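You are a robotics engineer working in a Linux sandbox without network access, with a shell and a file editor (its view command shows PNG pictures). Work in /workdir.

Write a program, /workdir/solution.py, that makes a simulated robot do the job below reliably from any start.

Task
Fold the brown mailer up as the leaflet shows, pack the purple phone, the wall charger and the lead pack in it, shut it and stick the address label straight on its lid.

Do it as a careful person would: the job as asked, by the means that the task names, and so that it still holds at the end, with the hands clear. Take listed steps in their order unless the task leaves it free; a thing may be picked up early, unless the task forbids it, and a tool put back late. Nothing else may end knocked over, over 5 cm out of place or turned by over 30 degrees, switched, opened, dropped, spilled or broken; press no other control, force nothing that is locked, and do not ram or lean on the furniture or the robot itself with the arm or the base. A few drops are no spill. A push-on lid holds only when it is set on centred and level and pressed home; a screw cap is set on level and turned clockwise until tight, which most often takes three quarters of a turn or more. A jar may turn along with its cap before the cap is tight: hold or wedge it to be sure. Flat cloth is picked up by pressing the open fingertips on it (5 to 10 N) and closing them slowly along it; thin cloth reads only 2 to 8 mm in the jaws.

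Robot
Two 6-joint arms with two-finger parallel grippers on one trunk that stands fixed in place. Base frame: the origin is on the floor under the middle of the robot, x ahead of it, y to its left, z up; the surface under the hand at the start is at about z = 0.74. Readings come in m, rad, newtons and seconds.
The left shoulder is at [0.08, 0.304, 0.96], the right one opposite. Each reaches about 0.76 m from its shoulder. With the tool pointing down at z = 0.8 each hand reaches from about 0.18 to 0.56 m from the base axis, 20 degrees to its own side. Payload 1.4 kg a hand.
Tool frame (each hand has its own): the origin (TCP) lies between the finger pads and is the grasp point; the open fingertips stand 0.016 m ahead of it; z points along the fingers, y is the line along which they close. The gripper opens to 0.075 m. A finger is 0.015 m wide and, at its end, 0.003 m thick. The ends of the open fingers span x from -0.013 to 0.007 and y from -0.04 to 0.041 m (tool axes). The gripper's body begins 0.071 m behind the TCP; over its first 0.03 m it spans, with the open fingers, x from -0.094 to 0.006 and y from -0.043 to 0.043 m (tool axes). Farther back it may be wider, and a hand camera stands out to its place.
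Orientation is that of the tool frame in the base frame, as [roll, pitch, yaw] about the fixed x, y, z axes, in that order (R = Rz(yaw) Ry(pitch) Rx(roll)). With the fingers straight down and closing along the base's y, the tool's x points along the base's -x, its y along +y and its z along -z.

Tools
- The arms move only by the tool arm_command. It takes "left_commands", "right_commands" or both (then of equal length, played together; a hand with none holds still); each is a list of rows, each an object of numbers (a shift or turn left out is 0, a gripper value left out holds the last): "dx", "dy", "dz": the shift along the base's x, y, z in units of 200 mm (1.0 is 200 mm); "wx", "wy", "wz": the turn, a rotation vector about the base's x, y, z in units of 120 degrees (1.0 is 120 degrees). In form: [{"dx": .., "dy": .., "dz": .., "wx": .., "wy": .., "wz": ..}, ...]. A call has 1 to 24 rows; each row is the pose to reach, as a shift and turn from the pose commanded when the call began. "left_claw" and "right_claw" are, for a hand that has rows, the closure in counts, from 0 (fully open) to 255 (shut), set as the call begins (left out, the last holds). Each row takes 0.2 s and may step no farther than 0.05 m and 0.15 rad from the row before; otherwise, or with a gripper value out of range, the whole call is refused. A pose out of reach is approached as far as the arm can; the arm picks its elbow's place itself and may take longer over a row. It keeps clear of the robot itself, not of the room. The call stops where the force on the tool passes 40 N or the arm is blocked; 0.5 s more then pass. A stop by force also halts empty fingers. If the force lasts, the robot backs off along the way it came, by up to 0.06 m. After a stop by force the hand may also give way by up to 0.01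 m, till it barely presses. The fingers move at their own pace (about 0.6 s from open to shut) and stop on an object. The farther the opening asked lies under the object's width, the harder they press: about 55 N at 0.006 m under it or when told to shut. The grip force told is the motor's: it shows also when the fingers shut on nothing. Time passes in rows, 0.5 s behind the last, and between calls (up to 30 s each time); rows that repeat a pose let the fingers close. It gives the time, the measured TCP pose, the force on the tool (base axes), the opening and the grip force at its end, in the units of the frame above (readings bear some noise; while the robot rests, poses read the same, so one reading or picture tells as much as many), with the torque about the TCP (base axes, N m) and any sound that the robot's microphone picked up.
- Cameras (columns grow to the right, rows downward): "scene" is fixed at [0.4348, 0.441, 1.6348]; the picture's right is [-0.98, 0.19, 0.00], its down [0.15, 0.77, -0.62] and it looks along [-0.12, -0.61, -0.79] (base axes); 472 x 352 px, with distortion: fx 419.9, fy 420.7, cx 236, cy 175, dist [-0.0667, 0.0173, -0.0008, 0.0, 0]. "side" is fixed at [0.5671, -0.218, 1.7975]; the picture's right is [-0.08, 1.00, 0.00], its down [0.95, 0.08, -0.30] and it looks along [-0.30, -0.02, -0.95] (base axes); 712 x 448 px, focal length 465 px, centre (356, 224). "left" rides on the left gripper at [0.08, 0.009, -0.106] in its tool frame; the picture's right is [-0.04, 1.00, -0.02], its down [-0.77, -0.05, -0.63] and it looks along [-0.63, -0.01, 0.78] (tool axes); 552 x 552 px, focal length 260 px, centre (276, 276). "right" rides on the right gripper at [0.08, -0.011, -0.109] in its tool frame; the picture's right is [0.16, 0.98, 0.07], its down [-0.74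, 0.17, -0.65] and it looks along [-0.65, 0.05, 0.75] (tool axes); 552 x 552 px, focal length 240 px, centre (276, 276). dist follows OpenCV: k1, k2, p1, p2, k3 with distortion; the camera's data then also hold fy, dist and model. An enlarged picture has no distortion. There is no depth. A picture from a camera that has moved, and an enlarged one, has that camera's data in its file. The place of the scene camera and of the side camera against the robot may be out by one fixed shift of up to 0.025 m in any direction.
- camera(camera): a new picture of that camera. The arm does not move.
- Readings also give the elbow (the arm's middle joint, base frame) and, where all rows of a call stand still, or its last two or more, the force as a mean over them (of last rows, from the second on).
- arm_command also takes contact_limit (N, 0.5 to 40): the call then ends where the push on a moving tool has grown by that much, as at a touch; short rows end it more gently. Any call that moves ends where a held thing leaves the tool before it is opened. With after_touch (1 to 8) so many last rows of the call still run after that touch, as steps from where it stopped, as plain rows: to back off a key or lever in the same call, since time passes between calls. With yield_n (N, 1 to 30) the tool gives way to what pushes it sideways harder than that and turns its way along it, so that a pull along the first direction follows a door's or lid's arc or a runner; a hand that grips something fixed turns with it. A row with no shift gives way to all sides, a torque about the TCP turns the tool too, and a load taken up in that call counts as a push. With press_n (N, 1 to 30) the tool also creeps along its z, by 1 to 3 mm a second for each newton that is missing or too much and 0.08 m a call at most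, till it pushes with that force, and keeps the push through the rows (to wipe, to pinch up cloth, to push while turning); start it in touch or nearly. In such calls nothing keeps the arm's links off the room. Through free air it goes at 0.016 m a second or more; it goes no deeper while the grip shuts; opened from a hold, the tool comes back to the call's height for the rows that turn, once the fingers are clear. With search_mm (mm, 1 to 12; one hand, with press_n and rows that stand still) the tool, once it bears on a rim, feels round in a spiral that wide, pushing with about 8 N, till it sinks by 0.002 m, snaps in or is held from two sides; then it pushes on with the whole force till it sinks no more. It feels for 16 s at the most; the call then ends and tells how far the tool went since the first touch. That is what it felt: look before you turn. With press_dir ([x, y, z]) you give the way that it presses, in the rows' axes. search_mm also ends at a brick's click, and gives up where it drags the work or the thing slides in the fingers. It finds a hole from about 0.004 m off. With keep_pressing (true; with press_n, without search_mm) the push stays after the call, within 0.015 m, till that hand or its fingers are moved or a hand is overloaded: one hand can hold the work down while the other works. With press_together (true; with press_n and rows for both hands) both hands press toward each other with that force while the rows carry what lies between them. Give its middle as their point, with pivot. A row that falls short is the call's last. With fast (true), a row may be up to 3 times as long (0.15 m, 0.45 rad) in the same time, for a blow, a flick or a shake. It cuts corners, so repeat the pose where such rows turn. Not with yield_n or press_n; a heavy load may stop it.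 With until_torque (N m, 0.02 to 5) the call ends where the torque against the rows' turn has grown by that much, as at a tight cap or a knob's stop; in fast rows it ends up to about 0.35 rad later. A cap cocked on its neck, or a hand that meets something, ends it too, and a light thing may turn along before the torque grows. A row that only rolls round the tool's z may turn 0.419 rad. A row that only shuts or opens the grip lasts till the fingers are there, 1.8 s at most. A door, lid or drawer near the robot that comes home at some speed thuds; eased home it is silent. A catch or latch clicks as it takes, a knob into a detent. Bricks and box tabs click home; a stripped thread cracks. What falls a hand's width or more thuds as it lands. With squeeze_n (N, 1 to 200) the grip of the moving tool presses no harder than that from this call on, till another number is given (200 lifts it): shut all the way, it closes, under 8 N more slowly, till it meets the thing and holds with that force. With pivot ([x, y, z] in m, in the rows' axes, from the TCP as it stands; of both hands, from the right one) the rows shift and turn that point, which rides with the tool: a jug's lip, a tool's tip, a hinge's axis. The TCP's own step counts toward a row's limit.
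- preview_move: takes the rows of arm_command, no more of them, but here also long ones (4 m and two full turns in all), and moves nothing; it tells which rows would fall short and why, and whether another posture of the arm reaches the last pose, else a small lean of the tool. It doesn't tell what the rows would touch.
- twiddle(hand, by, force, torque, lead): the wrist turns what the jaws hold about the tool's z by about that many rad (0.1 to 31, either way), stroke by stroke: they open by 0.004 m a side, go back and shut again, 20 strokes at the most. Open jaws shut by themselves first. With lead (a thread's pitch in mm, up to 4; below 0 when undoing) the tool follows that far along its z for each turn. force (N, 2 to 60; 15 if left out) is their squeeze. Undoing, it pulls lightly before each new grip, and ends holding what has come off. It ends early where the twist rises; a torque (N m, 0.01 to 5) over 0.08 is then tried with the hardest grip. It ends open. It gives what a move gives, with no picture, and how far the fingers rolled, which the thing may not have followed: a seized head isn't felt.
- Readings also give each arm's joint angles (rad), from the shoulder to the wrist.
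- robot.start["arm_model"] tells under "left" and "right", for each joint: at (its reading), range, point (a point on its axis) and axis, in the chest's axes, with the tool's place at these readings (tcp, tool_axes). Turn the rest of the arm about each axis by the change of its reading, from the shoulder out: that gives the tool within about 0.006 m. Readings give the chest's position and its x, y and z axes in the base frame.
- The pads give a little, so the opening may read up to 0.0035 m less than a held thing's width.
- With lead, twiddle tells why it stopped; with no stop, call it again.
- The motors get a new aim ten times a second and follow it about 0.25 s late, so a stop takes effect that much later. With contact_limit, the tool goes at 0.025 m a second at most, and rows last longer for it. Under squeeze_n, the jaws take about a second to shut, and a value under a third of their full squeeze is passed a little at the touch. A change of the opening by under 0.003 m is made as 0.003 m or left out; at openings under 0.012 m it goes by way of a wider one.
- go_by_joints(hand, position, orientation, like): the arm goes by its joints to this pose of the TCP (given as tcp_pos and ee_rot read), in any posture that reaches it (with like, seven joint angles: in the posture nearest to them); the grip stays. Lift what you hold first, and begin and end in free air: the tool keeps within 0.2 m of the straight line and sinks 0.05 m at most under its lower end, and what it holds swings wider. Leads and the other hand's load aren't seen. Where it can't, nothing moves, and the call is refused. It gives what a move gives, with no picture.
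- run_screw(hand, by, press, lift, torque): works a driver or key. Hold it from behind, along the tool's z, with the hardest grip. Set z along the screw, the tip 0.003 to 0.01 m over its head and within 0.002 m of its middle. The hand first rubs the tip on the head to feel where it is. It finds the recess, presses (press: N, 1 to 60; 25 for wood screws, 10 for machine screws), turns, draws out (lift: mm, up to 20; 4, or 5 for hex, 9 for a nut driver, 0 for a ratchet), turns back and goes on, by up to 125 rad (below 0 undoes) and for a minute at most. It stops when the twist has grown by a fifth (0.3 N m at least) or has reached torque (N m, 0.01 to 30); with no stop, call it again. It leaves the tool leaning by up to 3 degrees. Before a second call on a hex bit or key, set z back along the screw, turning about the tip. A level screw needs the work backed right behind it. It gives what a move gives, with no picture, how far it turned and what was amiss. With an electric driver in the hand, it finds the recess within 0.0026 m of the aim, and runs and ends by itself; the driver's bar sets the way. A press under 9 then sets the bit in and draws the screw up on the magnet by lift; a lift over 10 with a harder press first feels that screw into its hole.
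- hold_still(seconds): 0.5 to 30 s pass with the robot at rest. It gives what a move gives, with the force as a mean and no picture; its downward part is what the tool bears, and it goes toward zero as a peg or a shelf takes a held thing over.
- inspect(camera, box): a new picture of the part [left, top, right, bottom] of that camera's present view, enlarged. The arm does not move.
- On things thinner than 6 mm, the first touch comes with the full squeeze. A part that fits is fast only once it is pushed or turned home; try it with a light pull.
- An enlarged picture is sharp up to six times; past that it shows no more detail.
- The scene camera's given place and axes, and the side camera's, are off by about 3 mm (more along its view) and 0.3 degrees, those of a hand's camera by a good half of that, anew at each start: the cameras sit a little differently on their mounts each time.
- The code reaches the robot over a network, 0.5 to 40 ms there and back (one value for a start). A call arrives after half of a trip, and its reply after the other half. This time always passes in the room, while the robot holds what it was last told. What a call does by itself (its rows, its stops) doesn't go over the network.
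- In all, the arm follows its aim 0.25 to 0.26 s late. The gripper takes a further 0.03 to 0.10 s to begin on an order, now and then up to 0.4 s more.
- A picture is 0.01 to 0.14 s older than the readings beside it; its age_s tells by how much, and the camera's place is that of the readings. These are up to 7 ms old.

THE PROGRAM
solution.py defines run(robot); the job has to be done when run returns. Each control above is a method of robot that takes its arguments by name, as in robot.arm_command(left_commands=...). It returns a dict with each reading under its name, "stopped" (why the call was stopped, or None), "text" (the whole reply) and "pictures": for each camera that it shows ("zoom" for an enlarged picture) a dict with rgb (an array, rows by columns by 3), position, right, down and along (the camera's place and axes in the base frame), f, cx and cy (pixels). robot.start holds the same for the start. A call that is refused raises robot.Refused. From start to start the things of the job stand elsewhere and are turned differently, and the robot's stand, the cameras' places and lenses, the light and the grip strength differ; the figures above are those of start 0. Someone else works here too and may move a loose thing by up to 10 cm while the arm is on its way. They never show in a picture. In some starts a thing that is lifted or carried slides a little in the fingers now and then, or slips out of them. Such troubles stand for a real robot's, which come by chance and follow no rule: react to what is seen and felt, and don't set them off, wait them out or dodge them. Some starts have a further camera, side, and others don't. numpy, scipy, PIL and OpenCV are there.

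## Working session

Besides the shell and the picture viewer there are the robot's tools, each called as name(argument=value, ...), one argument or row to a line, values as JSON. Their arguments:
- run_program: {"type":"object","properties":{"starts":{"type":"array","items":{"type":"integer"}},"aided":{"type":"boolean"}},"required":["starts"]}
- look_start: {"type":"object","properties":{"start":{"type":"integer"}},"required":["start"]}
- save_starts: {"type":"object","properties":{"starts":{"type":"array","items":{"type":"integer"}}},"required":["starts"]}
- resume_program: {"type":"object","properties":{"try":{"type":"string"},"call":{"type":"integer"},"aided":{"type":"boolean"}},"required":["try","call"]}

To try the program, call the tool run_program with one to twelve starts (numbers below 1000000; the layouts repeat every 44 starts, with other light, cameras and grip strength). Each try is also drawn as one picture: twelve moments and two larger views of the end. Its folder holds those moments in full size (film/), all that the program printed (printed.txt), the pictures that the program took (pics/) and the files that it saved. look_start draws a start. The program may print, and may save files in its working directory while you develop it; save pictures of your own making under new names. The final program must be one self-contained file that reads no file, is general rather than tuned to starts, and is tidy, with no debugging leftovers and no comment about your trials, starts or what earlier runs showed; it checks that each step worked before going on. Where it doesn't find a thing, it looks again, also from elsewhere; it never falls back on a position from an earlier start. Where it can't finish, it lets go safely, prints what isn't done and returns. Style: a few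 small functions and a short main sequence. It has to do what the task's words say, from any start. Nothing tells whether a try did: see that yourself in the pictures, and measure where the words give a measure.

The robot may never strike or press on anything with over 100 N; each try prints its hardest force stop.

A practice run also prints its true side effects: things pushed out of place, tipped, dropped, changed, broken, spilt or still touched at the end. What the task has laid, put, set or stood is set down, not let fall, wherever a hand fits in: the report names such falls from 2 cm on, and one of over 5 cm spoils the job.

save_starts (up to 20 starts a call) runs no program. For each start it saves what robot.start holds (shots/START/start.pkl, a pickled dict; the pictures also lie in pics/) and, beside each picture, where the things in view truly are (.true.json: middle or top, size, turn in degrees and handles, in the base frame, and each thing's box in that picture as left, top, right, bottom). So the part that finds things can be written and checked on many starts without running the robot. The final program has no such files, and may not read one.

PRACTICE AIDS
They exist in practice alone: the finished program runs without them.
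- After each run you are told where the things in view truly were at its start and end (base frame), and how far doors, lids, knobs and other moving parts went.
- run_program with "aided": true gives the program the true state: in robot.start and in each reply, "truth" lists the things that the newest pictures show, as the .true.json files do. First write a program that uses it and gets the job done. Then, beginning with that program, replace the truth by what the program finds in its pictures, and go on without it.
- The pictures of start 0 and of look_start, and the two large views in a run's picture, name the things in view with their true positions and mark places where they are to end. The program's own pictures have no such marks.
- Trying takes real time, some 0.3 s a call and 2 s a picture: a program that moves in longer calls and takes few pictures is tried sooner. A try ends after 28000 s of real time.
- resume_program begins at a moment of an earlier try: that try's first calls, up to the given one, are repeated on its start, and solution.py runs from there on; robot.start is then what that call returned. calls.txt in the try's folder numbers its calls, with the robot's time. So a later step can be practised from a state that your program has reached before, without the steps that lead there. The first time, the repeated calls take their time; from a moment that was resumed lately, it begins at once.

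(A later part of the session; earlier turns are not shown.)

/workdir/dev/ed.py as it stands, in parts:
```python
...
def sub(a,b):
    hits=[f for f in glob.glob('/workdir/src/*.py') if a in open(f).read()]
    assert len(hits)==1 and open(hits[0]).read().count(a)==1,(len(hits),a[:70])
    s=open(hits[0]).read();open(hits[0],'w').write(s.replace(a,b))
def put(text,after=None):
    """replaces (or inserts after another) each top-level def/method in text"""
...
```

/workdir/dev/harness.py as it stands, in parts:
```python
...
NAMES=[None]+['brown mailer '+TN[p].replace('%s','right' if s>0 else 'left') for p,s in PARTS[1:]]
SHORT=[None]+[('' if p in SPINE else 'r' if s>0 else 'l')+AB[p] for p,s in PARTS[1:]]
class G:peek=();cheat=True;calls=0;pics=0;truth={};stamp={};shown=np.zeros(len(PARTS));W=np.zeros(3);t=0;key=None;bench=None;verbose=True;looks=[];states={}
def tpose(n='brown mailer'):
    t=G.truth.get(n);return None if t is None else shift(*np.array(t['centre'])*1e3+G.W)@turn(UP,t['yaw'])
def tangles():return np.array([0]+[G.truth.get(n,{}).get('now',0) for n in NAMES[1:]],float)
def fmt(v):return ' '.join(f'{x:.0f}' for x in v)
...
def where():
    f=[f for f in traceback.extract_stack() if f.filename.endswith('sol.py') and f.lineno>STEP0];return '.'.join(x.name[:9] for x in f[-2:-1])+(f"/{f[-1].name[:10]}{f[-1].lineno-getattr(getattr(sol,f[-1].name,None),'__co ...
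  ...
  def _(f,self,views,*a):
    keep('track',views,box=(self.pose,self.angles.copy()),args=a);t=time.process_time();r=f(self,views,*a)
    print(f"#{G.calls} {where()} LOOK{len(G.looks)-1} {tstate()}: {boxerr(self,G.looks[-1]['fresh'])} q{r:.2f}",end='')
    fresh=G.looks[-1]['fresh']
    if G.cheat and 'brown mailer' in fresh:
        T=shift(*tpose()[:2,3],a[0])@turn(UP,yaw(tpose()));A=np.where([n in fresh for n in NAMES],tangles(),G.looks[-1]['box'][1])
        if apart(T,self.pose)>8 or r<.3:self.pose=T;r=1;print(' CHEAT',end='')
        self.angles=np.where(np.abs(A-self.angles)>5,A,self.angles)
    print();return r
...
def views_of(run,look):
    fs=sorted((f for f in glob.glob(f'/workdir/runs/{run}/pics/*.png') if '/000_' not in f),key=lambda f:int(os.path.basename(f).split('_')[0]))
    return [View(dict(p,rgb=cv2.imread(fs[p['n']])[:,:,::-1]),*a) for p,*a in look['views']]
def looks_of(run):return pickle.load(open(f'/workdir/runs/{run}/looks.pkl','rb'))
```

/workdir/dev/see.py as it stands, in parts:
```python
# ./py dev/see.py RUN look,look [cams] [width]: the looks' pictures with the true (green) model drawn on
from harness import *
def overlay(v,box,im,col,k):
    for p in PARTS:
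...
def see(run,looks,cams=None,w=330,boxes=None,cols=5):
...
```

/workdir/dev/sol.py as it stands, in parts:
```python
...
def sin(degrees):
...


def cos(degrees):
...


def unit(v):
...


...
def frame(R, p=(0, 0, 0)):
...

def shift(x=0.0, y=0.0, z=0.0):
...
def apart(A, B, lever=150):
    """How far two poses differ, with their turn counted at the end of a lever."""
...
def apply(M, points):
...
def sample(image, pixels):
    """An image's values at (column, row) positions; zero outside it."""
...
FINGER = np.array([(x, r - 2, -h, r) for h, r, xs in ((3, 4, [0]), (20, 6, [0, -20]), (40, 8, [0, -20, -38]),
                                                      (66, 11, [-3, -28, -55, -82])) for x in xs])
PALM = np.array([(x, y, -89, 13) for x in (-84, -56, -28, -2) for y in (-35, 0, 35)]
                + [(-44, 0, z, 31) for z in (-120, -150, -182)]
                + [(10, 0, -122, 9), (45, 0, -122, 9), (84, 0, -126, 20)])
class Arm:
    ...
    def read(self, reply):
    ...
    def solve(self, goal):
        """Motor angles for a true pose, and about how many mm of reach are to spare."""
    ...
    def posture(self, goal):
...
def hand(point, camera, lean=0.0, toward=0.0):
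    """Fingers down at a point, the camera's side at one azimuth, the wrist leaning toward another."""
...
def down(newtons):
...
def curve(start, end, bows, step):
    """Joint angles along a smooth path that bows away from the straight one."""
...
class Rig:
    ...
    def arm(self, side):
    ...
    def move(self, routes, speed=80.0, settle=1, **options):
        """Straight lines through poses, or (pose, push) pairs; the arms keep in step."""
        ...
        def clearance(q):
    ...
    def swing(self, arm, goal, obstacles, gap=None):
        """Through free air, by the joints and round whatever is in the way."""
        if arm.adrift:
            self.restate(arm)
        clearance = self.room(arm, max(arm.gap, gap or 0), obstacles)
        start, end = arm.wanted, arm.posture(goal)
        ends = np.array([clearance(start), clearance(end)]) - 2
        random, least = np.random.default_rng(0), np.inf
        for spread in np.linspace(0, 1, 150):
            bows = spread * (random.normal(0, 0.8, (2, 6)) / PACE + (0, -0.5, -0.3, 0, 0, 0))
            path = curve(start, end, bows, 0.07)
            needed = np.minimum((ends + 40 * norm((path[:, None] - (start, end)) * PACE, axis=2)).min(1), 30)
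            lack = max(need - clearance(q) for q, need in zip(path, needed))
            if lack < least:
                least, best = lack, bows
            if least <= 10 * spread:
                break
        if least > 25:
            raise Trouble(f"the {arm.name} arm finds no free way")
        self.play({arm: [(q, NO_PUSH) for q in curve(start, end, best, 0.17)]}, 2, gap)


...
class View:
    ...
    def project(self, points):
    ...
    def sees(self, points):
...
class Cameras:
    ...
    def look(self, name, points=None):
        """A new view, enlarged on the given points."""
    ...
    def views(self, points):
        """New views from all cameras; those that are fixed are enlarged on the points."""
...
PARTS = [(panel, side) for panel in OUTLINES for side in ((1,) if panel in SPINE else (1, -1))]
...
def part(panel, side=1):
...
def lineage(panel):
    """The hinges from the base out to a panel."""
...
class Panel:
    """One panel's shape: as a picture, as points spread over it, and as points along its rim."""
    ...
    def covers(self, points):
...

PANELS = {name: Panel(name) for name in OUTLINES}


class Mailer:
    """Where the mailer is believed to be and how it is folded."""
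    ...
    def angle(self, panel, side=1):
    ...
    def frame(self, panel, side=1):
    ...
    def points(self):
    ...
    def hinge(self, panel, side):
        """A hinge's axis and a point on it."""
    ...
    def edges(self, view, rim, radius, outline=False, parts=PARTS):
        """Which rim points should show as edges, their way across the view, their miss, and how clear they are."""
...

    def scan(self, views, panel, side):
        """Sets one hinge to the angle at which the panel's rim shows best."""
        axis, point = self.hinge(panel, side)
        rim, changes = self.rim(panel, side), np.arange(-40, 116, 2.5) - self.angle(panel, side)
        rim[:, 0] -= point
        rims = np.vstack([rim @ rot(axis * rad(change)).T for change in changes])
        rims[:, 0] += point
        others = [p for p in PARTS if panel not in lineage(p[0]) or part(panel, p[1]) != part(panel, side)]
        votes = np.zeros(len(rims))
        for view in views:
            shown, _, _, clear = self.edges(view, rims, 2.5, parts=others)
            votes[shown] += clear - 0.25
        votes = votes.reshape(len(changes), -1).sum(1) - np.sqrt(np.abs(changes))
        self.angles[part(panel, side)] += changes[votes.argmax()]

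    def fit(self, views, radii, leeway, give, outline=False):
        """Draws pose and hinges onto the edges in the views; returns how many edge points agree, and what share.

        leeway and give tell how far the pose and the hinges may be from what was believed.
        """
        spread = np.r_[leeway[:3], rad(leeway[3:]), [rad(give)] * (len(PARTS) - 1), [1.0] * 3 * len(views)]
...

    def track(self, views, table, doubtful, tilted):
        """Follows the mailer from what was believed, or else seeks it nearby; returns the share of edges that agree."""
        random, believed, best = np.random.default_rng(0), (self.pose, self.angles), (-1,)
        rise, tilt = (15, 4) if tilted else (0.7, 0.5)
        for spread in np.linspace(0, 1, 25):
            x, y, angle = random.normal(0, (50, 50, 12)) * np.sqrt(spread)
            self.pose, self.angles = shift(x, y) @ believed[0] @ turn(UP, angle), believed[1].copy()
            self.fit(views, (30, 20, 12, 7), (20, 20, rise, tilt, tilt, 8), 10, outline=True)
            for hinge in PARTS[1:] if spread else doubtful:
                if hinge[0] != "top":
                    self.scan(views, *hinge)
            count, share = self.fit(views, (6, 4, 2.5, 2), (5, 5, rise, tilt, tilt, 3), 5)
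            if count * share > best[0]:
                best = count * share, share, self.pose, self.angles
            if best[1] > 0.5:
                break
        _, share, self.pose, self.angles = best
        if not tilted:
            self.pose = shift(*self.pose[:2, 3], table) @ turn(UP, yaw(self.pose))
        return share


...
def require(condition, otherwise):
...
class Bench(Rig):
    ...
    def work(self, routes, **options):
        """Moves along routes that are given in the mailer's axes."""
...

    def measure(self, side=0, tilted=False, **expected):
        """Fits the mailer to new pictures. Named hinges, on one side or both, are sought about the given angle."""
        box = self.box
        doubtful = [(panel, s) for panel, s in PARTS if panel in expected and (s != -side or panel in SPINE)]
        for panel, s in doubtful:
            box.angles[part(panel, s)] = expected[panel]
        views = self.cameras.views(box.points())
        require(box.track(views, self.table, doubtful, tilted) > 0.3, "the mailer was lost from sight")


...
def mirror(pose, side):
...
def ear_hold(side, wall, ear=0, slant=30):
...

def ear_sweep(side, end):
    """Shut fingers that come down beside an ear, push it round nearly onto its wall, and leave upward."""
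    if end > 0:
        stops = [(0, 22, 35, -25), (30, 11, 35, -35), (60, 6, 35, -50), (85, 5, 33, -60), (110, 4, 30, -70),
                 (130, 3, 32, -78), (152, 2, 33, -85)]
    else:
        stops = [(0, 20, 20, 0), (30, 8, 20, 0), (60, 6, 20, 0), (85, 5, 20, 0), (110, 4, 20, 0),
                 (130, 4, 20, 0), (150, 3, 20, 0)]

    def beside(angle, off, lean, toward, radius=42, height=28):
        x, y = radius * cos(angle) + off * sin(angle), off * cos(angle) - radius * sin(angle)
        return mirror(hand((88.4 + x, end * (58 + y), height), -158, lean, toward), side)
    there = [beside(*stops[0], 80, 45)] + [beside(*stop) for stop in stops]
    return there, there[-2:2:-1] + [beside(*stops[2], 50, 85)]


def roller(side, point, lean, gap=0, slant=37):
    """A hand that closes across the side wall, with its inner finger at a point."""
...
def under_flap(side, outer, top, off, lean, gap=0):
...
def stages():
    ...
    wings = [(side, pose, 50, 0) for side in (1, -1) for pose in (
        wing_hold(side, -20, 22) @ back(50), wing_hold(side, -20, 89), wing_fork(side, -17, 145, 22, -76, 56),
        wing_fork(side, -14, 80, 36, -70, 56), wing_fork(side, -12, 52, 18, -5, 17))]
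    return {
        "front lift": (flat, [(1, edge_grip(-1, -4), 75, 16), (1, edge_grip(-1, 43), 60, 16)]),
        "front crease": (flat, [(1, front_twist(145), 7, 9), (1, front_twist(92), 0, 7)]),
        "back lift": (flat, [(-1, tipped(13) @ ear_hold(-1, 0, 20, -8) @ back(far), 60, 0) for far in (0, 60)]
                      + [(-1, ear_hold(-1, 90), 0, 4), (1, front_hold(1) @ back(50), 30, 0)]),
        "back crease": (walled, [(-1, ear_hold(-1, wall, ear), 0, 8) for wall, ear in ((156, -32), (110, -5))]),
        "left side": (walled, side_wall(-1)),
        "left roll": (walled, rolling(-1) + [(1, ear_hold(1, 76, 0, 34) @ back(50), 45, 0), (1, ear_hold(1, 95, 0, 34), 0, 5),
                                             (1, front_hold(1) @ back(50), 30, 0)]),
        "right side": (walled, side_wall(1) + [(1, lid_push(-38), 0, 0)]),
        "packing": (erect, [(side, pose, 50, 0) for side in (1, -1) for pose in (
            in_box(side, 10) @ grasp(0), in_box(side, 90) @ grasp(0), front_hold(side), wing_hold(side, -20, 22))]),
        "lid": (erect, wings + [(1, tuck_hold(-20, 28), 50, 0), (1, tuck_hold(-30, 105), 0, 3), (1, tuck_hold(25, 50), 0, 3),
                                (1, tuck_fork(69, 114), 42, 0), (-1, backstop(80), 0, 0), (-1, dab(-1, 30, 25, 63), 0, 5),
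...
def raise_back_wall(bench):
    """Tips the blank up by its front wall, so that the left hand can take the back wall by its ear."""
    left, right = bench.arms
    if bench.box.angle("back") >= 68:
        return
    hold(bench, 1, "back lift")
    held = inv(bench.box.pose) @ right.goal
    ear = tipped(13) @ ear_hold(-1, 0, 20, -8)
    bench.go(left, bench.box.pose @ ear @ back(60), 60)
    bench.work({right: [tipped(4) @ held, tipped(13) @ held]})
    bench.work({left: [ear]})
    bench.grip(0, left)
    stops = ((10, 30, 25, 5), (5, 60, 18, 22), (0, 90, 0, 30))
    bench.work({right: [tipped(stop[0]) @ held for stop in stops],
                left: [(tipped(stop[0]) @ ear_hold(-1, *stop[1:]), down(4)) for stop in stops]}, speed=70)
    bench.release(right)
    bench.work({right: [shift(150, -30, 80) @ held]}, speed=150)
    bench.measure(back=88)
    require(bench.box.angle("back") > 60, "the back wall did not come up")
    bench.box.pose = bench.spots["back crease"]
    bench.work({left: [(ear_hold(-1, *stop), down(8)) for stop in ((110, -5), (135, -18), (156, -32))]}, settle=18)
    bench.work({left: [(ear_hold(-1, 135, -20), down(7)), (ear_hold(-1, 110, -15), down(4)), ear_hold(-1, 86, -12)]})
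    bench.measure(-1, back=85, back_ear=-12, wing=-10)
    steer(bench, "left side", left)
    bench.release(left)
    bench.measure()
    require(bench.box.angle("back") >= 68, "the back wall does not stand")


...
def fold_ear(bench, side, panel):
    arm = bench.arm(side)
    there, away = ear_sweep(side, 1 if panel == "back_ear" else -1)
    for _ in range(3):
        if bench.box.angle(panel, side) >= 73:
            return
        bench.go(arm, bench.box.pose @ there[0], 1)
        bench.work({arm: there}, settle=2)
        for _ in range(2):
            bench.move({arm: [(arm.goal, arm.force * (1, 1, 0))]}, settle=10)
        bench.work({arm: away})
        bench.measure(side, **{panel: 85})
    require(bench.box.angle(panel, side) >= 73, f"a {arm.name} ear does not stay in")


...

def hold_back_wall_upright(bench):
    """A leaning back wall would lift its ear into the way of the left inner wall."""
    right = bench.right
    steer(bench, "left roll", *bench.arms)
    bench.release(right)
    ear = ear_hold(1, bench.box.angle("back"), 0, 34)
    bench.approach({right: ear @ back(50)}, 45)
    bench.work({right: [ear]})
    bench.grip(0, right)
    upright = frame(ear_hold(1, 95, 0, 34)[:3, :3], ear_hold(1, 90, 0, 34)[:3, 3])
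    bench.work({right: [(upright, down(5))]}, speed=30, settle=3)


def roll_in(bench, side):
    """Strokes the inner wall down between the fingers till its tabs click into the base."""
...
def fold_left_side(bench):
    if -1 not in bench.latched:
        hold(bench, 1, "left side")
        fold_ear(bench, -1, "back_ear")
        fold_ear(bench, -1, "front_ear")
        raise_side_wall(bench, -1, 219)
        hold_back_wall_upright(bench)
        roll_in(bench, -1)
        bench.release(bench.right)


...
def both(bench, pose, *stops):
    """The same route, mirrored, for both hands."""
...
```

View /tmp/m.png

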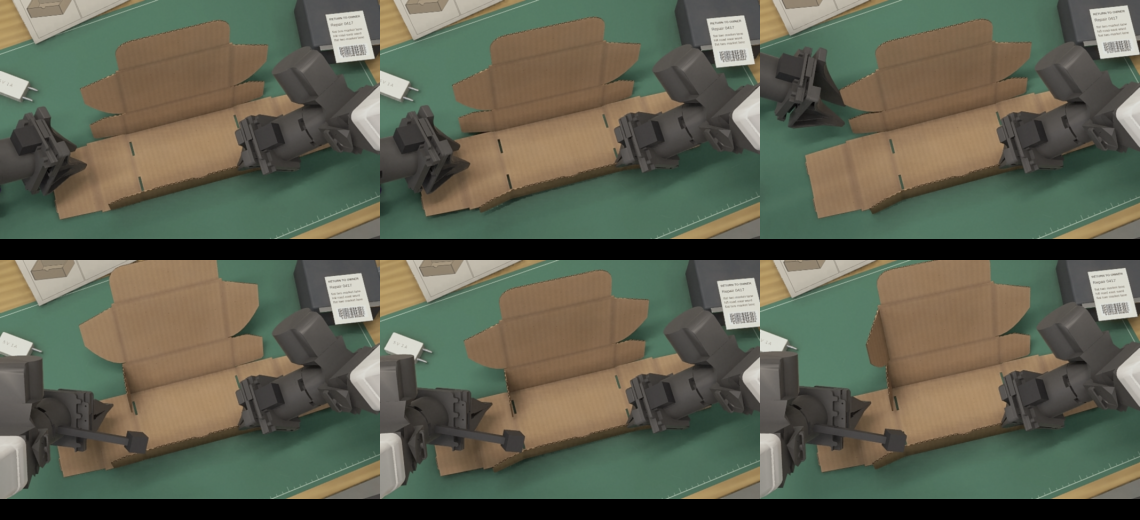

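```bash
cd /workdir && grep -A3 "^#316" runs/079_start1/log.txt | cut -c1-140; sed -n 316,320p runs/079_start1/calls.txt | cut -c1-100; cat > dev/clr.py <<'E'
from harness import *
def balls(M,gap):
    f=FINGER+(0,gap/2,0,0);p=np.vstack([f,f*(1,-1,1,1),PALM]);return apply(M,p[:,:3]),p[:,3],p
def mk(**a):return Mailer(np.eye(4),np.array([a.get(p,0.) for p,_ in PARTS]))
def clr(M,gap,box,panels=('lid','wing','tuck','back','front')):
    c,r,p=balls(M,gap);o=''
    for n in panels:
        P=np.vstack([apply(box.frame(*q),PANELS[n].points) for q in PARTS if q[0]==n]);d=cKDTree(P).query(c)[0]-r;o+=f'{n} {d.min():.0f} ({fmt(p[d.argmin(),:3])})  ' if d.min()<25 else ''
    return o
E
./py - <<'E'
import sys;sys.path.insert(0,'dev')
from clr import *
b=mk(front=87,back=82)
for M in sum(ear_sweep(1,1),[])[:8]:print(fmt(M[:3,3]),clr(M,0,b))
print('roll')
for B,L in((80,0),(90,0),(88,-17)):
  b=mk(front=87,back=B,lid=L)
  for M,g in [(under_flap(1,50,7,5,35),0),(under_flap(1,68,6,2,28,66),66),(under_flap(1,88,8,2,25,66),66),(under_flap(1,90,38,0,8,66),66)]+[(roller(1,p,l,0,s),g) for p,g,l,f,s in(((72,0,46),50,0,2,37),((78,8,36),32,-3,2,40),((84,16,26),20,-5,2,43),((88,24,14),10,-3,5,48))]:print(B,L,fmt(M[:3,3]),clr(M,g,b))
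E
```

```text
#316 fold_left/hold14 LOOK7 [380 -2 -91] : e1 2 1  q0.69
#319 fold_left/fold_ear7 [382 -9 -93] B=76 lbe=137 lw=60 |l g0/40 f1 1 -1 p-64 31 26
#320 fold_left/fold_ear9 B=69 lbe=146 |l g0/40 f0 0 -1 p-58 41 34
#321 fold_left/fold_ear9 [382 -8 -93] lbe=143 |l g0/40 f-1 -1 1 p-56 36 30
316 393.0 s inspect
317 399.2 s arm_command
318 399.9 s arm_command
319 404.1 s arm_command
320 406.8 s arm_command
168 80 45 
130 80 28 wing 25 (-2 35 -89)  
130 47 28 
115 25 28 
97 17 28 
78 17 28 front 19 (-2 -35 -89)  
64 24 28 front 12 (-2 -35 -89)  
52 37 28 wing 19 (-84 35 -89)  back 20 (0 2 -3)  front 18 (-2 -35 -89)  
roll
80 0 156 -5 85 
80 0 154 -5 86 
80 0 115 -5 93 
80 0 82 -5 72 
80 0 72 0 46 
80 0 78 8 36 
80 0 84 16 26 front 18 (-2 35 -89)  
80 0 88 24 14 front 8 (-2 35 -89)  
90 0 156 -5 85 
90 0 154 -5 86 
90 0 115 -5 93 
90 0 82 -5 72 lid 25 (-82 42 -66)  tuck 24 (-82 42 -66)  
90 0 72 0 46 lid 19 (-82 34 -66)  wing 19 (-82 -34 -66)  
90 0 78 8 36 lid 17 (-82 25 -66)  wing 17 (-82 -25 -66)  
90 0 84 16 26 lid 14 (-82 19 -66)  wing 14 (-82 -19 -66)  front 18 (-2 35 -89)  
90 0 88 24 14 lid 15 (-82 14 -66)  wing 15 (-82 -14 -66)  front 8 (-2 35 -89)  
88 -17 156 -5 85 
88 -17 154 -5 86 
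88 -17 115 -5 93 
88 -17 82 -5 72 
88 -17 72 0 46 
88 -17 78 8 36 
88 -17 84 16 26 front 18 (-2 35 -89)  
88 -17 88 24 14 front 8 (-2 35 -89)  
```

```bash
cd /workdir && cat > dev/evaltrack.py <<'E'
# ./py dev/evaltrack.py run... : only bad looks are printed
from harness import *
import harness,io,contextlib,multiprocessing as mp
harness.keep=lambda *a,**k:None
def one(a):
    run,i=a;l=looks_of(run)[i];G.truth,G.W=l['truth'],l['W'];G.looks=[l];G.cheat=False
    b=Mailer(*l['box']);v=views_of(run,l);args=list(l['args']);t=time.process_time()
    if os.environ.get('ALL'):args[1]=PARTS[1:]
    with contextlib.redirect_stdout(io.StringIO()):q=b.track(v,*args)
    e=(b.angles-tangles())*[n in l['fresh'] for n in NAMES]
    for s in(1,-1):
        t_,i_=part('top',s),part('inner',s);e[i_]=(e[i_]+e[t_])*(e[i_]*e[t_]!=0);e[t_]=0
    return run,i,l['where'][-12:],e,apart(b.pose,tpose()) if 'brown mailer' in l['fresh'] else 0,q,time.process_time()-t
if __name__=='__main__':
    jobs=[(r,i) for r in sys.argv[1:] for i,l in enumerate(looks_of(r)) if l['kind']=='track' and re.search(os.environ.get('W','.'),l['where'])]
    R=mp.Pool(2).map(one,jobs)
    for run,i,w,e,d,q,t in R:
        if abs(e).max()>8 or d>7 or q<.5:print(run,i,w,f'd{d:.0f} q{q:.2f}',' '.join(f'{SHORT[k]}{e[k]:+.0f}' for k in range(1,len(e)) if abs(e[k])>8))
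    print(len(R),'looks; t',np.mean([r[-1] for r in R]).round(1),'d',np.mean([r[4] for r in R]).round(1))
E
R="075_start1 077_start1 077_start16 079_start1"; export W="fold_left|raise_bac"; ./py dev/evaltrack.py $R; ALL=1 ./py dev/evaltrack.py $R
```

```text
075_start1 21 t/fold_ear11 d3 q0.79 li-11
075_start1 22 t/fold_ear11 d3 q0.79 lfe+16 li-9
075_start1 23 raise_side13 d4 q0.83 lbe-9
075_start1 25 eft/roll_in9 d5 q0.60 lbe+14 li+81
077_start1 36 raise_back23 d5 q0.59 B+23 lw-35
077_start1 38 _left/hold14 d8 q0.59 
077_start1 41 raise_side13 d4 q0.76 lbe-10
077_start16 31 raise_back17 d1 q0.63 B+10
077_start16 32 raise_back23 d2 q0.55 B+23
079_start1 8 t/fold_ear11 d4 q0.65 lw-41
079_start1 9 t/fold_ear11 d5 q0.83 lfe+17
079_start1 10 raise_side13 d4 q0.78 lbe-14
079_start1 13 eft/roll_in9 d9 q0.50 lfe-10 lw-16 li+39
38 looks; t 1.2 d 4.2
075_start1 15 se_bac/hold7 d4 q0.52 B-33 rw+16
075_start1 16 e_bac/hold14 d5 q0.65 B+13
075_start1 17 raise_back17 d4 q0.66 L+28
075_start1 18 raise_back23 d5 q0.65 L+41
075_start1 20 _left/hold14 d4 q0.55 lw-16 ro+9
075_start1 21 t/fold_ear11 d3 q0.54 lw+20 li-14
075_start1 22 t/fold_ear11 d3 q0.69 lfe+15 lw-16 lo+8 li-14
075_start1 23 raise_side13 d4 q0.55 lbe-11
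075_start1 24 /hold_back_8 d4 q0.60 rw+41
075_start1 25 eft/roll_in9 d5 q0.59 li+81
077_start1 33 se_bac/hold7 d4 q0.46 B-35 rbe+20
077_start1 34 e_bac/hold14 d3 q0.67 B+12
077_start1 35 raise_back17 d4 q0.64 lw-23
077_start1 36 raise_back23 d5 q0.52 B+19 L+68 T+104
077_start1 38 _left/hold14 d8 q0.50 lw-22 lo+8 li-9
077_start1 39 t/fold_ear11 d6 q0.61 lbe+12 lw-18 lo+10 li-15
077_start1 40 t/fold_ear11 d6 q0.54 lw-24
077_start1 41 raise_side13 d4 q0.59 lw-21
077_start1 42 /hold_back_8 d4 q0.58 rw+47 lw+79
077_start16 29 se_bac/hold7 d2 q0.63 B+80
077_start16 30 e_bac/hold14 d2 q0.67 ro+44
077_start16 31 raise_back17 d1 q0.77 lw-17
077_start16 32 raise_back23 d2 q0.52 B+26 L+104 lw+12 lo+95
079_start1 0 se_bac/hold7 d5 q0.47 B-34 rw+17 lo+11
079_start1 1 e_bac/hold14 d3 q0.65 B+12
079_start1 2 raise_back17 d3 q0.60 B+10 lw-24
079_start1 3 raise_back22 d6 q0.59 L+30
079_start1 4 e_bac/steer7 d5 q0.70 L+21
079_start1 5 raise_back25 d4 q0.68 L+26 lw-14
079_start1 6 d_left/hold7 d4 q0.70 rw-16 lw-11
079_start1 7 _left/hold14 d4 q0.59 li-10
079_start1 8 t/fold_ear11 d4 q0.61 lw-60 li-13
079_start1 9 t/fold_ear11 d5 q0.68 lfe+18 lw-55 li-11
079_start1 10 raise_side13 d4 q0.54 lfe+14 lw+20
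079_start1 12 /hold_back_6 d4 q0.65 rw+40 lw+21
079_start1 13 eft/roll_in9 d9 q0.50 lfe-10 lw-16 li+39
38 looks; t 4.6 d 4.3
```

```bash
cd /workdir && cat src/3_cameras.py | head -90
```

```text
# ---------------------------------------------------------------- cameras

# Colours as log(red / green) + i log(blue / green): hue, its tolerance and the least saturation.
HUES = {"card": (-56, 30, 0.14), "mat": (-150, 35, 0.14), "phone": (63, 25, 0.25), "lead pack": (148, 22, 0.3)}
CARD_TONES = np.array([0.17, 0, -0.25])


class View:
    """A picture, with its camera's true pose and what the arms hide of it."""

    def __init__(self, picture, pose, tint, balls):
        self.pose, self.focal = pose, picture["f"]
        self.eye = pose[:3, 3]
        self.centre = np.array([picture["cx"], picture["cy"]]) - 0.5
        self.rgb = cv2.GaussianBlur(np.float32(picture["rgb"]), (0, 0), 0.7) + 8
        self.tones = np.log(self.rgb) - np.float32(tint)
        self.card = self.shows("card")
        rows, columns = self.card.shape
        pixels = grid(np.arange(0, rows + 4, 4), np.arange(0, columns + 4, 4))[..., ::-1]
        rays = unit(np.insert(pixels - self.centre, 2, self.focal, -1))
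        self.sight = np.full(rays.shape[:2], 1e4, np.float32)
        for centre, radius in zip(apply(inv(pose), balls[0]), balls[1] + 3):
            if norm(centre) > radius + 8:
                covered = rays @ centre > np.sqrt(centre @ centre - radius ** 2)
                self.sight[covered] = np.minimum(self.sight[covered], norm(centre) - radius)
        self.sight = cv2.erode(self.sight, np.ones((3, 3)), borderValue=0)

    def shows(self, kind):
        """For each pixel, how well it has this colour (0 to 1)."""
        red, green, blue = np.moveaxis(self.tones, -1, 0)
        chroma = red - green + 1j * (blue - green)
        if kind == "thing":
            return np.clip(1 - self.card - self.shows("mat"), 0, 1)
        if kind == "white":
            return np.clip(np.minimum((0.2 - np.abs(chroma)) * 12, (blue + 0.05) * 6), 0, 1)
        if kind == "dark":
            return np.clip(np.minimum((0.3 - np.abs(chroma - 0.15j)) * 12, (-0.2 - green) * 6), 0, 1)
        hue, tolerance, saturation = HUES[kind]
        error = np.abs(np.angle(chroma * np.exp(-1j * rad(hue)), deg=True))
        return np.float32(np.clip(0.5 + np.minimum((tolerance - error) / 16, (np.abs(chroma) - saturation) * 12), 0, 1))

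    def project(self, points):
        local = (points - self.eye) @ self.pose[:3, :3]
        return self.centre + self.focal * local[..., :2] / np.maximum(local[..., 2:], 1)

    def sees(self, points):
        return sample(self.sight, self.project(points) / 4) > norm(points - self.eye, axis=-1)

    def card_edges(self, points, along, across, bare, radius):
        """Looks across expected edges of card for real ones: how far off they are, and how clear.

        bare tells for each whether no other card should lie behind it.
        """
        ticks = np.arange(-14, 15)
        steps = np.maximum(radius / 11, 0.8 * norm(points - self.eye, axis=1) / self.focal)[:, None]
        spots = points[:, None] + (ticks * steps)[..., None] * across[:, None]
        lanes = [self.project(spots + k * along[:, None]) for k in (-1.2, 0, 1.2)]
        rgb, card = (np.mean([sample(image, lane) for lane in lanes], 0) for image in (self.rgb, self.card))
        slope = norm(rgb[:, 3:-1] - rgb[:, 1:-3], axis=2)
        before, peak, after = slope[:, :-2], slope[:, 1:-1], slope[:, 2:]
        misses = (ticks[3:-3] + 0.5 * (after - before) / np.maximum(2 * peak - before - after, 1e-3)) * steps
        clear = np.clip(peak / norm(rgb[:, 3:-3] + 10, axis=2) * 12 - 0.4, 0, 1) * (peak >= np.maximum(before, after))
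        free = self.sees(spots)
        clear *= card[:, :-6] * (1 - card[:, 6:] * bare[:, None]) * free[:, :-6] * free[:, 6:]
        clear *= np.clip(1 - (misses / np.maximum(radius, 2 * steps)) ** 2 / 1.5, 0, 1)
        best = np.arange(len(points)), clear.argmax(1)
        return misses[best], clear[best]


def told_pose(picture):
    axes = Rotation.from_matrix(np.transpose([picture[key] for key in ("right", "down", "along")]))
    return frame(axes.as_matrix(), np.array(picture["position"]) * 1e3)


class Cameras:
    """Takes pictures and puts right what the cameras' data are out by."""

    def __init__(self, rig):
        self.rig = rig
        self.first = rig.robot.start["pictures"]
        self.carriers = {arm.name: arm for arm in rig.arms}
        self.fixed = [name for name in self.first if name not in self.carriers]
        self.trusted = list(self.first)
        self.tints = {name: np.zeros(3) for name in self.first}
        self.fixes = {name: np.eye(4) for name in self.first}
        self.seats = {name: told_pose(picture) for name, picture in self.first.items()}
        for name, arm in self.carriers.items():
            self.seats[name] = inv(arm.tcp @ TIP) @ self.seats[name]

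    def pose(self, name):
```

```bash
cd /workdir && cat > dev/ov.py <<'E'
# ./py dev/ov.py RUN look[,look] [cams] [w] : tracker's fit (red) drawn on the pictures
from see import *
import harness
harness.keep=lambda *a,**k:None
a=sys.argv+[None]*3;run=a[1];bs={}
for i in eval(a[2]+','):
    l=looks_of(run)[i];G.truth,G.W=l['truth'],l['W'];G.looks=[l];G.cheat=False
    b=bs[i]=Mailer(*l['box']);b.track(views_of(run,l),*l['args'])
see(run,list(bs),a[3],int(a[4] or 400),bs,4)
E
./py dev/ov.py 079_start1 9 0123 400
```

```text
#0  LOOK0 [382 -8 -93] F=88 B=69 rfe=-11 lfe=93 rbe=-5 lbe=83 lw=60 : e1 3 2 lfe+17 li-5 q0.83
```

View /tmp/m.png

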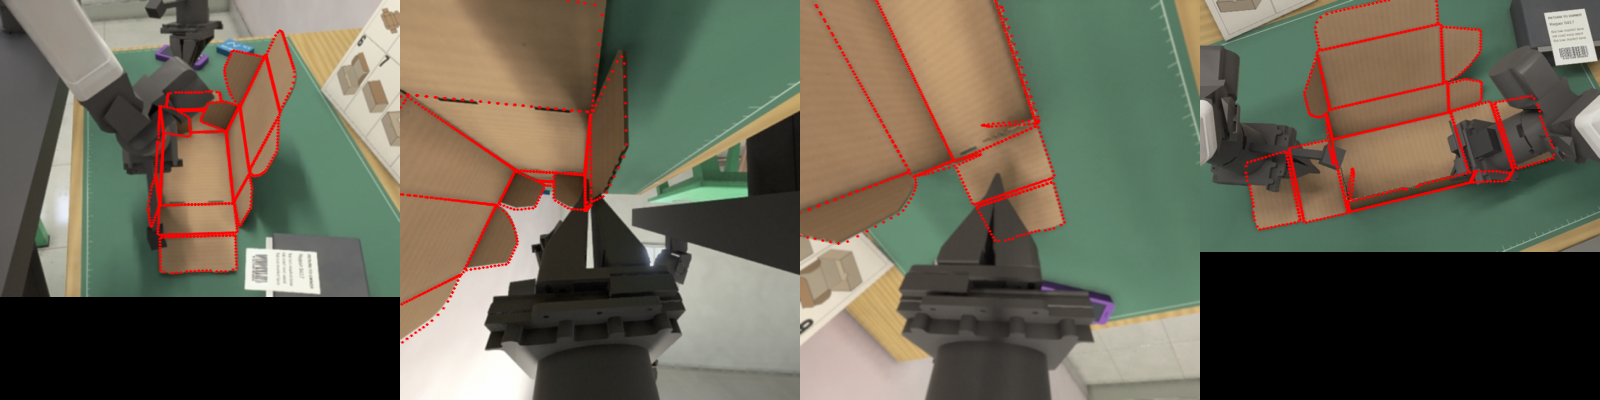

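```bash
cd /workdir && ./py <<'E'
from ed import *
put('''    def scan(self, views, panel, side):
        """Sets one hinge to the angle at which the cut edges of all that it carries show best."""
        axis, point = self.hinge(panel, side)
        carried = [p for p in PARTS if panel in lineage(p[0]) and part(panel, p[1]) == part(panel, side)]
        others = [p for p in PARTS if p not in carried]
        rim = np.vstack([self.rim(*p)[CUT[p[0]]] for p in carried])
        changes = np.arange(-40, 116, 2.5) - self.angle(panel, side)
        changes -= changes[np.abs(changes).argmin()]
        rim[:, 0] -= point
        rims = np.vstack([rim @ rot(axis * rad(change)).T for change in changes])
        rims[:, 0] += point
        inside = rims[:, 0] - 8 * rims[:, 2]
        votes = np.zeros(len(rims))
        for view in views:
            shown, _, _, clear = self.edges(view, rims, 3, parts=others)
            votes[shown] += clear - 0.3
            votes -= view.sees(inside) * (1 - sample(cv2.dilate(view.card, np.ones((7, 7))), view.project(inside)))
        votes = votes.reshape(len(changes), -1).sum(1) - 1.5 * np.sqrt(np.abs(changes))
        self.angles[part(panel, side)] += changes[votes.argmax()]
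''')
sub('''PANELS = {name: Panel(name) for name in OUTLINES}
''','''PANELS = {name: Panel(name) for name in OUTLINES}
CUT = {name: ~np.any([other.covers(beyond * (side, 1, 1)) for other in PANELS.values() for side in (1, -1)], 0)
       for name, panel in PANELS.items() for beyond in [panel.rim + np.cross(panel.along, UP)]}
''')
E
./build; R="075_start1 077_start1 077_start16 079_start1"; export W="fold_left|raise_bac"; ./py dev/evaltrack.py $R; ALL=1 ./py dev/evaltrack.py $R
```

```text
075_start1 21 t/fold_ear11 d3 q0.79 li-11
075_start1 22 t/fold_ear11 d3 q0.77 li-9
075_start1 23 raise_side13 d4 q0.83 lbe-9
075_start1 25 eft/roll_in9 d5 q0.65 lbe+12 lo+42 li+81
077_start1 38 _left/hold14 d8 q0.59 
077_start1 41 raise_side13 d4 q0.75 lbe-10
079_start1 8 t/fold_ear11 d4 q0.64 lw-41
079_start1 10 raise_side13 d4 q0.78 lbe-14
079_start1 13 eft/roll_in9 d9 q0.50 lfe-9 lbe+9 lw-16 li+49
38 looks; t 0.4 d 4.2
075_start1 21 t/fold_ear11 d3 q0.79 li-11
075_start1 22 t/fold_ear11 d3 q0.77 li-10
075_start1 25 eft/roll_in9 d5 q0.65 lbe+12 lo+42 li+82
077_start1 38 _left/hold14 d8 q0.60 
077_start16 32 raise_back23 d2 q0.74 lfe+23
079_start1 13 eft/roll_in9 d9 q0.50 lfe-9 lbe+9 lw-16 li+49
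38 looks; t 1.3 d 4.2
```

```bash
cd /workdir && ./py <<'E'
from ed import *
sub("def track(self, views, table, doubtful, tilted):","def track(self, views, table, tilted):")
sub("for hinge in PARTS[1:] if spread else doubtful:","for hinge in PARTS[1:]:")
put('''    def measure(self, side=0, tilted=False, **expected):
        """Fits the mailer to new pictures, beginning with the expected angles of some hinges, on one side or both."""
        box = self.box
        for panel, each in product(expected, [side] if side else [1, -1]):
            box.angles[part(panel, each)] = expected[panel]
        require(box.track(self.cameras.views(box.points()), self.table, tilted) > 0.3, "the mailer was lost from sight")
''')
sub('''        start, end = arm.wanted, arm.posture(goal)
''','''        lead = way_out(arm, clearance) if clearance(arm.wanted) < 18 else [arm.wanted]
        start, end = lead[-1], arm.posture(goal)
''')
sub("for q in curve(start, end, best, 0.17)]}, 2, gap)","for q in (*lead[1:], *curve(start, end, best, 0.17))]}, 2, gap)")
put('''def way_out(arm, clearance):
    """Joint angles along the short straight way that best backs a hand off what it is close to."""
    ends = [arm.solve(shift(*35 * unit(np.array(way))) @ arm.goal)[0] for way in product((-1, 0, 1), repeat=3) if any(way)]
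    return max((np.linspace(arm.wanted, end, 4) for end in ends), key=lambda path: sum(map(clearance, path)))
''','curve')
sub("radius=42, height=28):","radius=42, height=21 - 7 * end):")
sub('''        hold_back_wall_upright(bench)
        roll_in(bench, -1)''','''        roll_in(bench, -1)''')
E
sed -i 's/args=list(l\[.args.\])/args=[l["args"][0],l["args"][-1]]/; /environ.get(.ALL.)/d' dev/evaltrack.py; sed -i 's/\*l\[.args.\])/l["args"][0],l["args"][-1])/' dev/ov.py; grep -n "track(" src/* | cut -c1-120
python3 - <<'E'
p='/workdir/dev/harness.py';s=open(p).read()
s=s.replace("A=np.where([n in fresh for n in NAMES],tangles(),G.looks[-1]['box'][1])","A=np.where([n in fresh for n in NAMES],tangles(),self.angles)")
s=s.replace("""q{r:.2f}",end='')""","""q{r:.2f} ~"+' '.join(f'{SHORT[i]}{self.angles[i]:.0f}' for i in range(1,len(PARTS)) if NAMES[i] not in G.looks[-1]['fresh'] and abs(self.angles[i]-G.shown[i])>4),end='')""")
open(p,'w').write(s)
E
./do "hold 1,'left side';fold_ear -1,'back_ear';fold_ear -1,'front_ear';raise_side_wall -1,219;roll_in -1" cheat "roll_in"
```

```text
src/4_mailer.py:180:    def track(self, views, table, tilted):
src/6_bench.py:88:        require(box.track(self.cameras.views(box.points()), self.table, tilted) > 0.3, "the mailer was
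```

resume_program(
  try="079_start1",
  call=299,
  aided=true,
)

```text
start 1: the program ran to its end; ended at 476 s after 79 calls; force stops 0; side effects: mailer front is still touched; picture: runs/080_start1/film.png
truly, at the start (base frame, m): brown mailer middle [0.315, 0.036, 0.747], turned -91.0 degrees; purple phone middle [0.376, 0.336, 0.754], turned 58.0 degrees; brown mailer inside top [0.319, 0.036, 0.748], turned -91.0 degrees; wall charger middle [0.566, 0.234, 0.754], turned -128.0 degrees; lead pack middle [0.496, 0.357, 0.754], turned 136.0 degrees; address label middle [0.469, -0.295, 0.821], turned -100.0 degrees; brown mailer right front ear middle [0.228, -0.076, 0.747], turned to -0.0 degrees (shut 90.0, open 0.0); brown mailer front wall middle [0.229, 0.037, 0.747], turned to 0.0 degrees (shut 90.0, open 0.0); brown mailer right outer wall middle [0.314, -0.086, 0.747], turned to -0.0 degrees (shut 90.0, open 0.0); brown mailer right wall top middle [0.313, -0.12, 0.747], turned to 0.0 degrees (shut 90.0, open 0.0); brown mailer left inner wall middle [0.317, 0.224, 0.747], turned to 0.0 degrees (shut 90.0, open 0.0); brown mailer left wall top middle [0.317, 0.191, 0.747], turned to 0.0 degrees (shut 90.0, open 0.0); brown mailer right inner wall middle [0.313, -0.152, 0.747], turned to 0.0 degrees (shut 90.0, open 0.0); brown mailer left outer wall middle [0.317, 0.158, 0.747], turned to -0.0 degrees (shut 90.0, open 0.0); brown mailer right back ear middle [0.399, -0.078, 0.747], turned to 0.0 degrees (shut 90.0, open 0.0); brown mailer back wall middle [0.402, 0.035, 0.747], turned to -0.0 degrees (shut 90.0, open 0.0)
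truly, at the end (base frame, m): brown mailer middle [0.392, -0.02, 0.747], turned -93.0 degrees; purple phone middle [0.376, 0.336, 0.754], turned 58.0 degrees; brown mailer inside top [0.396, -0.02, 0.748], turned -93.0 degrees; wall charger middle [0.566, 0.234, 0.754], turned -128.0 degrees; lead pack middle [0.496, 0.357, 0.754], turned 136.0 degrees; address label middle [0.469, -0.295, 0.821], turned -100.0 degrees; brown mailer left inner wall middle [0.399, 0.091, 0.815], turned to 67.7 degrees (shut 90.0, open 0.0); brown mailer right front ear middle [0.325, -0.129, 0.777], turned to -11.0 degrees (shut 90.0, open 0.0); brown mailer left wall top middle [0.4, 0.115, 0.794], turned to 29.0 degrees (shut 90.0, open 0.0); brown mailer front wall middle [0.337, -0.016, 0.778], turned to 90.8 degrees (shut 90.0, open 0.0); brown mailer left front ear middle [0.367, 0.07, 0.776], turned to 91.7 degrees (shut 90.0, open 0.0); brown mailer left outer wall middle [0.399, 0.093, 0.769], turned to 45.8 degrees (shut 90.0, open 0.0); brown mailer left back ear middle [0.437, 0.068, 0.782], turned to 85.1 degrees (shut 90.0, open 0.0); brown mailer right outer wall middle [0.385, -0.142, 0.747], turned to 0.6 degrees (shut 90.0, open 0.0); brown mailer left lid wing middle [0.482, 0.081, 0.862], turned to 1.4 degrees (shut 90.0, open 0.0); brown mailer right wall top middle [0.383, -0.175, 0.748], turned to 1.1 degrees (shut 90.0, open 0.0)
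truly, parts that move: brown mailer right front ear turns from 90 (shut) to 0 (open) degrees: -0 at the start, -11 to -0 on the way, -11 at the end; brown mailer front wall turns from 90 (shut) to 0 (open) degrees: 0 at the start, 0 to 92 on the way, 90.8 at the end; brown mailer right outer wall turns from 90 (shut) to 0 (open) degrees: -0 at the start, -0 to 3.1 on the way, 0.6 at the end; brown mailer right wall top turns from 90 (shut) to 0 (open) degrees: 0 at the start, 0 to 1.1 on the way, 1.1 at the end; brown mailer left inner wall turns from 90 (shut) to 0 (open) degrees: 0 at the start, 0 to 115.4 on the way, 67.7 at the end; brown mailer left wall top turns from 90 (shut) to 0 (open) degrees: 0 at the start, 0 to 56.7 on the way, 29 at the end; brown mailer right inner wall turns from 90 (shut) to 0 (open) degrees: 0 at the start, 0 to 0.9 on the way, 0.9 at the end; brown mailer left outer wall turns from 90 (shut) to 0 (open) degrees: -0 at the start, -0 to 90.7 on the way, 45.8 at the end
```

```bash
cd /workdir && ./last 1 312 420
```

```text
#312 hold14 LOOK1 [379 -1 -91] : e1 2 1 q0.69 ~
== #308 hold 1,'left side' t393 [379 -1 -91] 
#314 fold_ear6 go [380 -2 -91] |l g0/40 f-1 0 1 p-171 76 43
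#315 fold_ear7 [380 -2 -92] B=75 lbe=148 |l g0/40 f0 1 -1 p-55 33 14
#316 fold_ear9 lbe=158 |l g0/40 f0 0 -1 p-51 43 21
#317 fold_ear9 |l g0/40 f0 0 0 p-50 43 22
#318 fold_ear10 lbe=92 |l g0/40 f1 0 -1 p-122 14 85
#322 fold_ear11 LOOK2 [380 -2 -92] : e0 2 2 li-6 q0.76 ~
== #318 fold_ear -1,'back_ear' t415 [380 -2 -92] 
#324 fold_ear7 B=72 lfe=155 |l g0/39 f-1 0 2 p-54 -35 26
#325 fold_ear9 |l g0/40 f0 0 -1 p-56 -34 25
#326 fold_ear9 lfe=158 |l g0/40 f-1 0 1 p-55 -37 25
#327 fold_ear10 lfe=92 |l g0/40 f0 0 0 p-121 -19 83
#331 fold_ear11 LOOK3 [380 -2 -92] : e1 2 2 lfe-5 lt-4 q0.74 ~
== #327 fold_ear -1,'front_ear' t432 [380 -2 -92] 
#333 raise_side5 [380 -8 -92 t7] F=82 ro=3 |r g2/52 f0 -1 1 p60 -56 44
#334 raise_side6 [380 -7 -92 t7] |l g0/40 f-2 -1 1 p-200 -11 -1
#335 raise_side7 [370 -9 -92] F=86 lo=7 lt=8 li=7 |r g2/52 f-8 4 -23 p58 -57 44
#336 raise_side8 [371 -6 -92] lo=49 |l g0/40 f-3 -3 3 p-159 2 86
#337 raise_side9 lo=89 |l g66/0 f-1 0 1 p-120 1 92
#338 raise_side10 F=92 lbe=98 lt=57 li=18 |r g2/52 f-3 1 -16 p58 -52 44|l g66/0 f0 0 -3 p-86 0 72
#342 raise_side13 LOOK4 [371 -6 -92] : e1 1 1 lfe-4 lt-16 li+17 q0.78 ~
== #338 raise_side_wall -1,219 t447 [371 -6 -92] 
#344 roll_in6 lfe=106 lbe=94 lt=34 li=82 |l g50/0 f1 1 -4 p-75 2 49
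#346 roll_in6 lt=28 li=102 |l g32/3 f2 7 -12 p-78 3 45
#348 roll_in6 [379 -10 -93] lbe=92 lt=22 li=113 |l g26/37 f2 9 -13 p-80 4 45
#350 roll_in6 [388 -13 -94] lfe=103 |l g24/42 f1 9 -13 p-82 4 45
#352 roll_in6 [392 -14 -95] |l g22/43 f3 12 -20 p-83 3 43
#354 roll_in6 li=115 |l g21/48 f3 13 -24 p-83 2 41
#356 roll_in7 B=75 |l g20/45 f1 3 -4 p-83 6 49
#358 roll_in7 lfe=92 lt=31 li=102 |l g30/0 f0 0 -1 p-79 7 47
#360 roll_in7 [392 -14 -94] |l g30/0 f0 0 -1 p-79 8 47
#362 roll_in8 [390 -13 -94] lbe=89 lo=52 li=68 |l g30/0 f0 -1 0 p-94 -22 90
#366 roll_in9 LOOK5 [390 -13 -94] : e1 2 2 lbe+10 lo+42 lt+61 li+22 q0.70 ~
#368 roll_in12 li=77 |l g0/36 f0 0 1 p-91 -1 72
#370 roll_in13 lbe=92 li=80 |l g0/37 f0 2 -11 p-88 -4 66
#372 roll_in14 li=68 |l g0/36 f0 2 -3 p-87 -1 92
#374 roll_in12 li=77 |l g0/36 f0 1 -1 p-89 -3 74
#376 roll_in13 lo=48 lt=34 li=82 |l g0/36 f1 3 -18 p-91 -10 63
#378 roll_in14 [390 -13 -93] lbe=85 lt=29 li=68 |l g0/37 f1 0 0 p-93 -1 89
TROUBLE 377 the left side wall did not click in
```

```bash
cd /workdir
./py <<'E'
from ed import *
put('''def ear_sweep(side, end):
    """Shut fingers that push an ear round nearly onto its wall, sinking so as not to tip that back, and leave upward."""
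    if end > 0:
        stops = [(0, 22, 35, -25, 34), (30, 11, 35, -35, 33), (60, 6, 35, -50, 30), (85, 5, 33, -60, 26),
                 (110, 4, 30, -70, 21), (130, 3, 30, -78, 15), (154, 2, 28, -85, 8)]
    else:
        stops = [(angle, off, 20, 0, 28) for angle, off in ((0, 20), (30, 8), (60, 6), (85, 5), (110, 4), (130, 4), (148, 3))]

    def beside(angle, off, lean, toward, height, radius=42):
        x, y = radius * cos(angle) + off * sin(angle), off * cos(angle) - radius * sin(angle)
        return mirror(hand((88.4 + x, end * (58 + y), height), -158, lean, toward), side)
    there = [beside(*stops[0][:4], 45, 80)] + [beside(*stop) for stop in stops]
    return there, [beside(*stop[:4], 18) for stop in stops[-2:1:-1]] + [beside(*stops[2][:4], 85, 50)]
''')
sub('''        bench.work({arm: there}, settle=2)
        for _ in range(2):
            bench.move({arm: [(arm.goal, arm.force * (1, 1, 0))]}, settle=10)
''','''        bench.work({arm: there}, settle=18)
''')
sub('''((110, -5), (135, -18), (156, -32))]}, settle=18)
''','''((110, -5), (135, -18), (156, -28))]})
    bench.work({left: [(ear_hold(-1, 164, -30), down(8))]})
    bench.work({left: [(ear_hold(-1, 171, -32), down(8))]}, settle=18)
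''')
sub("((156, -32), (110, -5))","((171, -32), (110, -5))")
E
./do "plan_spots;raise_back_wall;hold 1,'left side';fold_ear -1,'back_ear';fold_ear -1,'front_ear';raise_side_wall -1,219;roll_in -1" cheat "roll_in raise_back"; ./py dev/spots.py 1 16 30| cut -c1-250;  ./py - <<'E'
import sys;sys.path.insert(0,'dev')
from clr import *
b=mk(front=87,back=88)
for M in sum(ear_sweep(1,1),[])[5:10]:print(fmt(M[:3,3]),clr(M,0,b))
E
```

```text
1 2s |360,0,-90|350,0,-95|360,0,-90|400,0,-80|390,0,-85|360,0,-100|370,80,-90|370,40,-90|380,20,-90
16 1s |410,0,-90|410,20,-100|410,20,-95|410,0,-80|400,0,-85|390,0,-90|390,0,-90|390,0,-90|390,0,-90
30 25s |330,120,-70|330,100,-90|330,100,-90|440,120,-65 7@0|380,120,-95|370,120,-115|380,60,-95 -11@4|370,40,-90|370,40,-90
78 17 21 wing 22 (-84 35 -89)  front 14 (-2 -35 -89)  
64 24 15 wing 10 (-84 35 -89)  front 5 (-2 -35 -89)  
52 38 8 lid 7 (-56 35 -89)  wing -5 (-84 35 -89)  back 13 (-20 4 -20)  front 16 (-2 -35 -89)  
64 24 18 wing 9 (-84 35 -89)  front 7 (-2 -35 -89)  
78 17 18 wing 22 (-84 35 -89)  front 12 (-2 -35 -89)  
```

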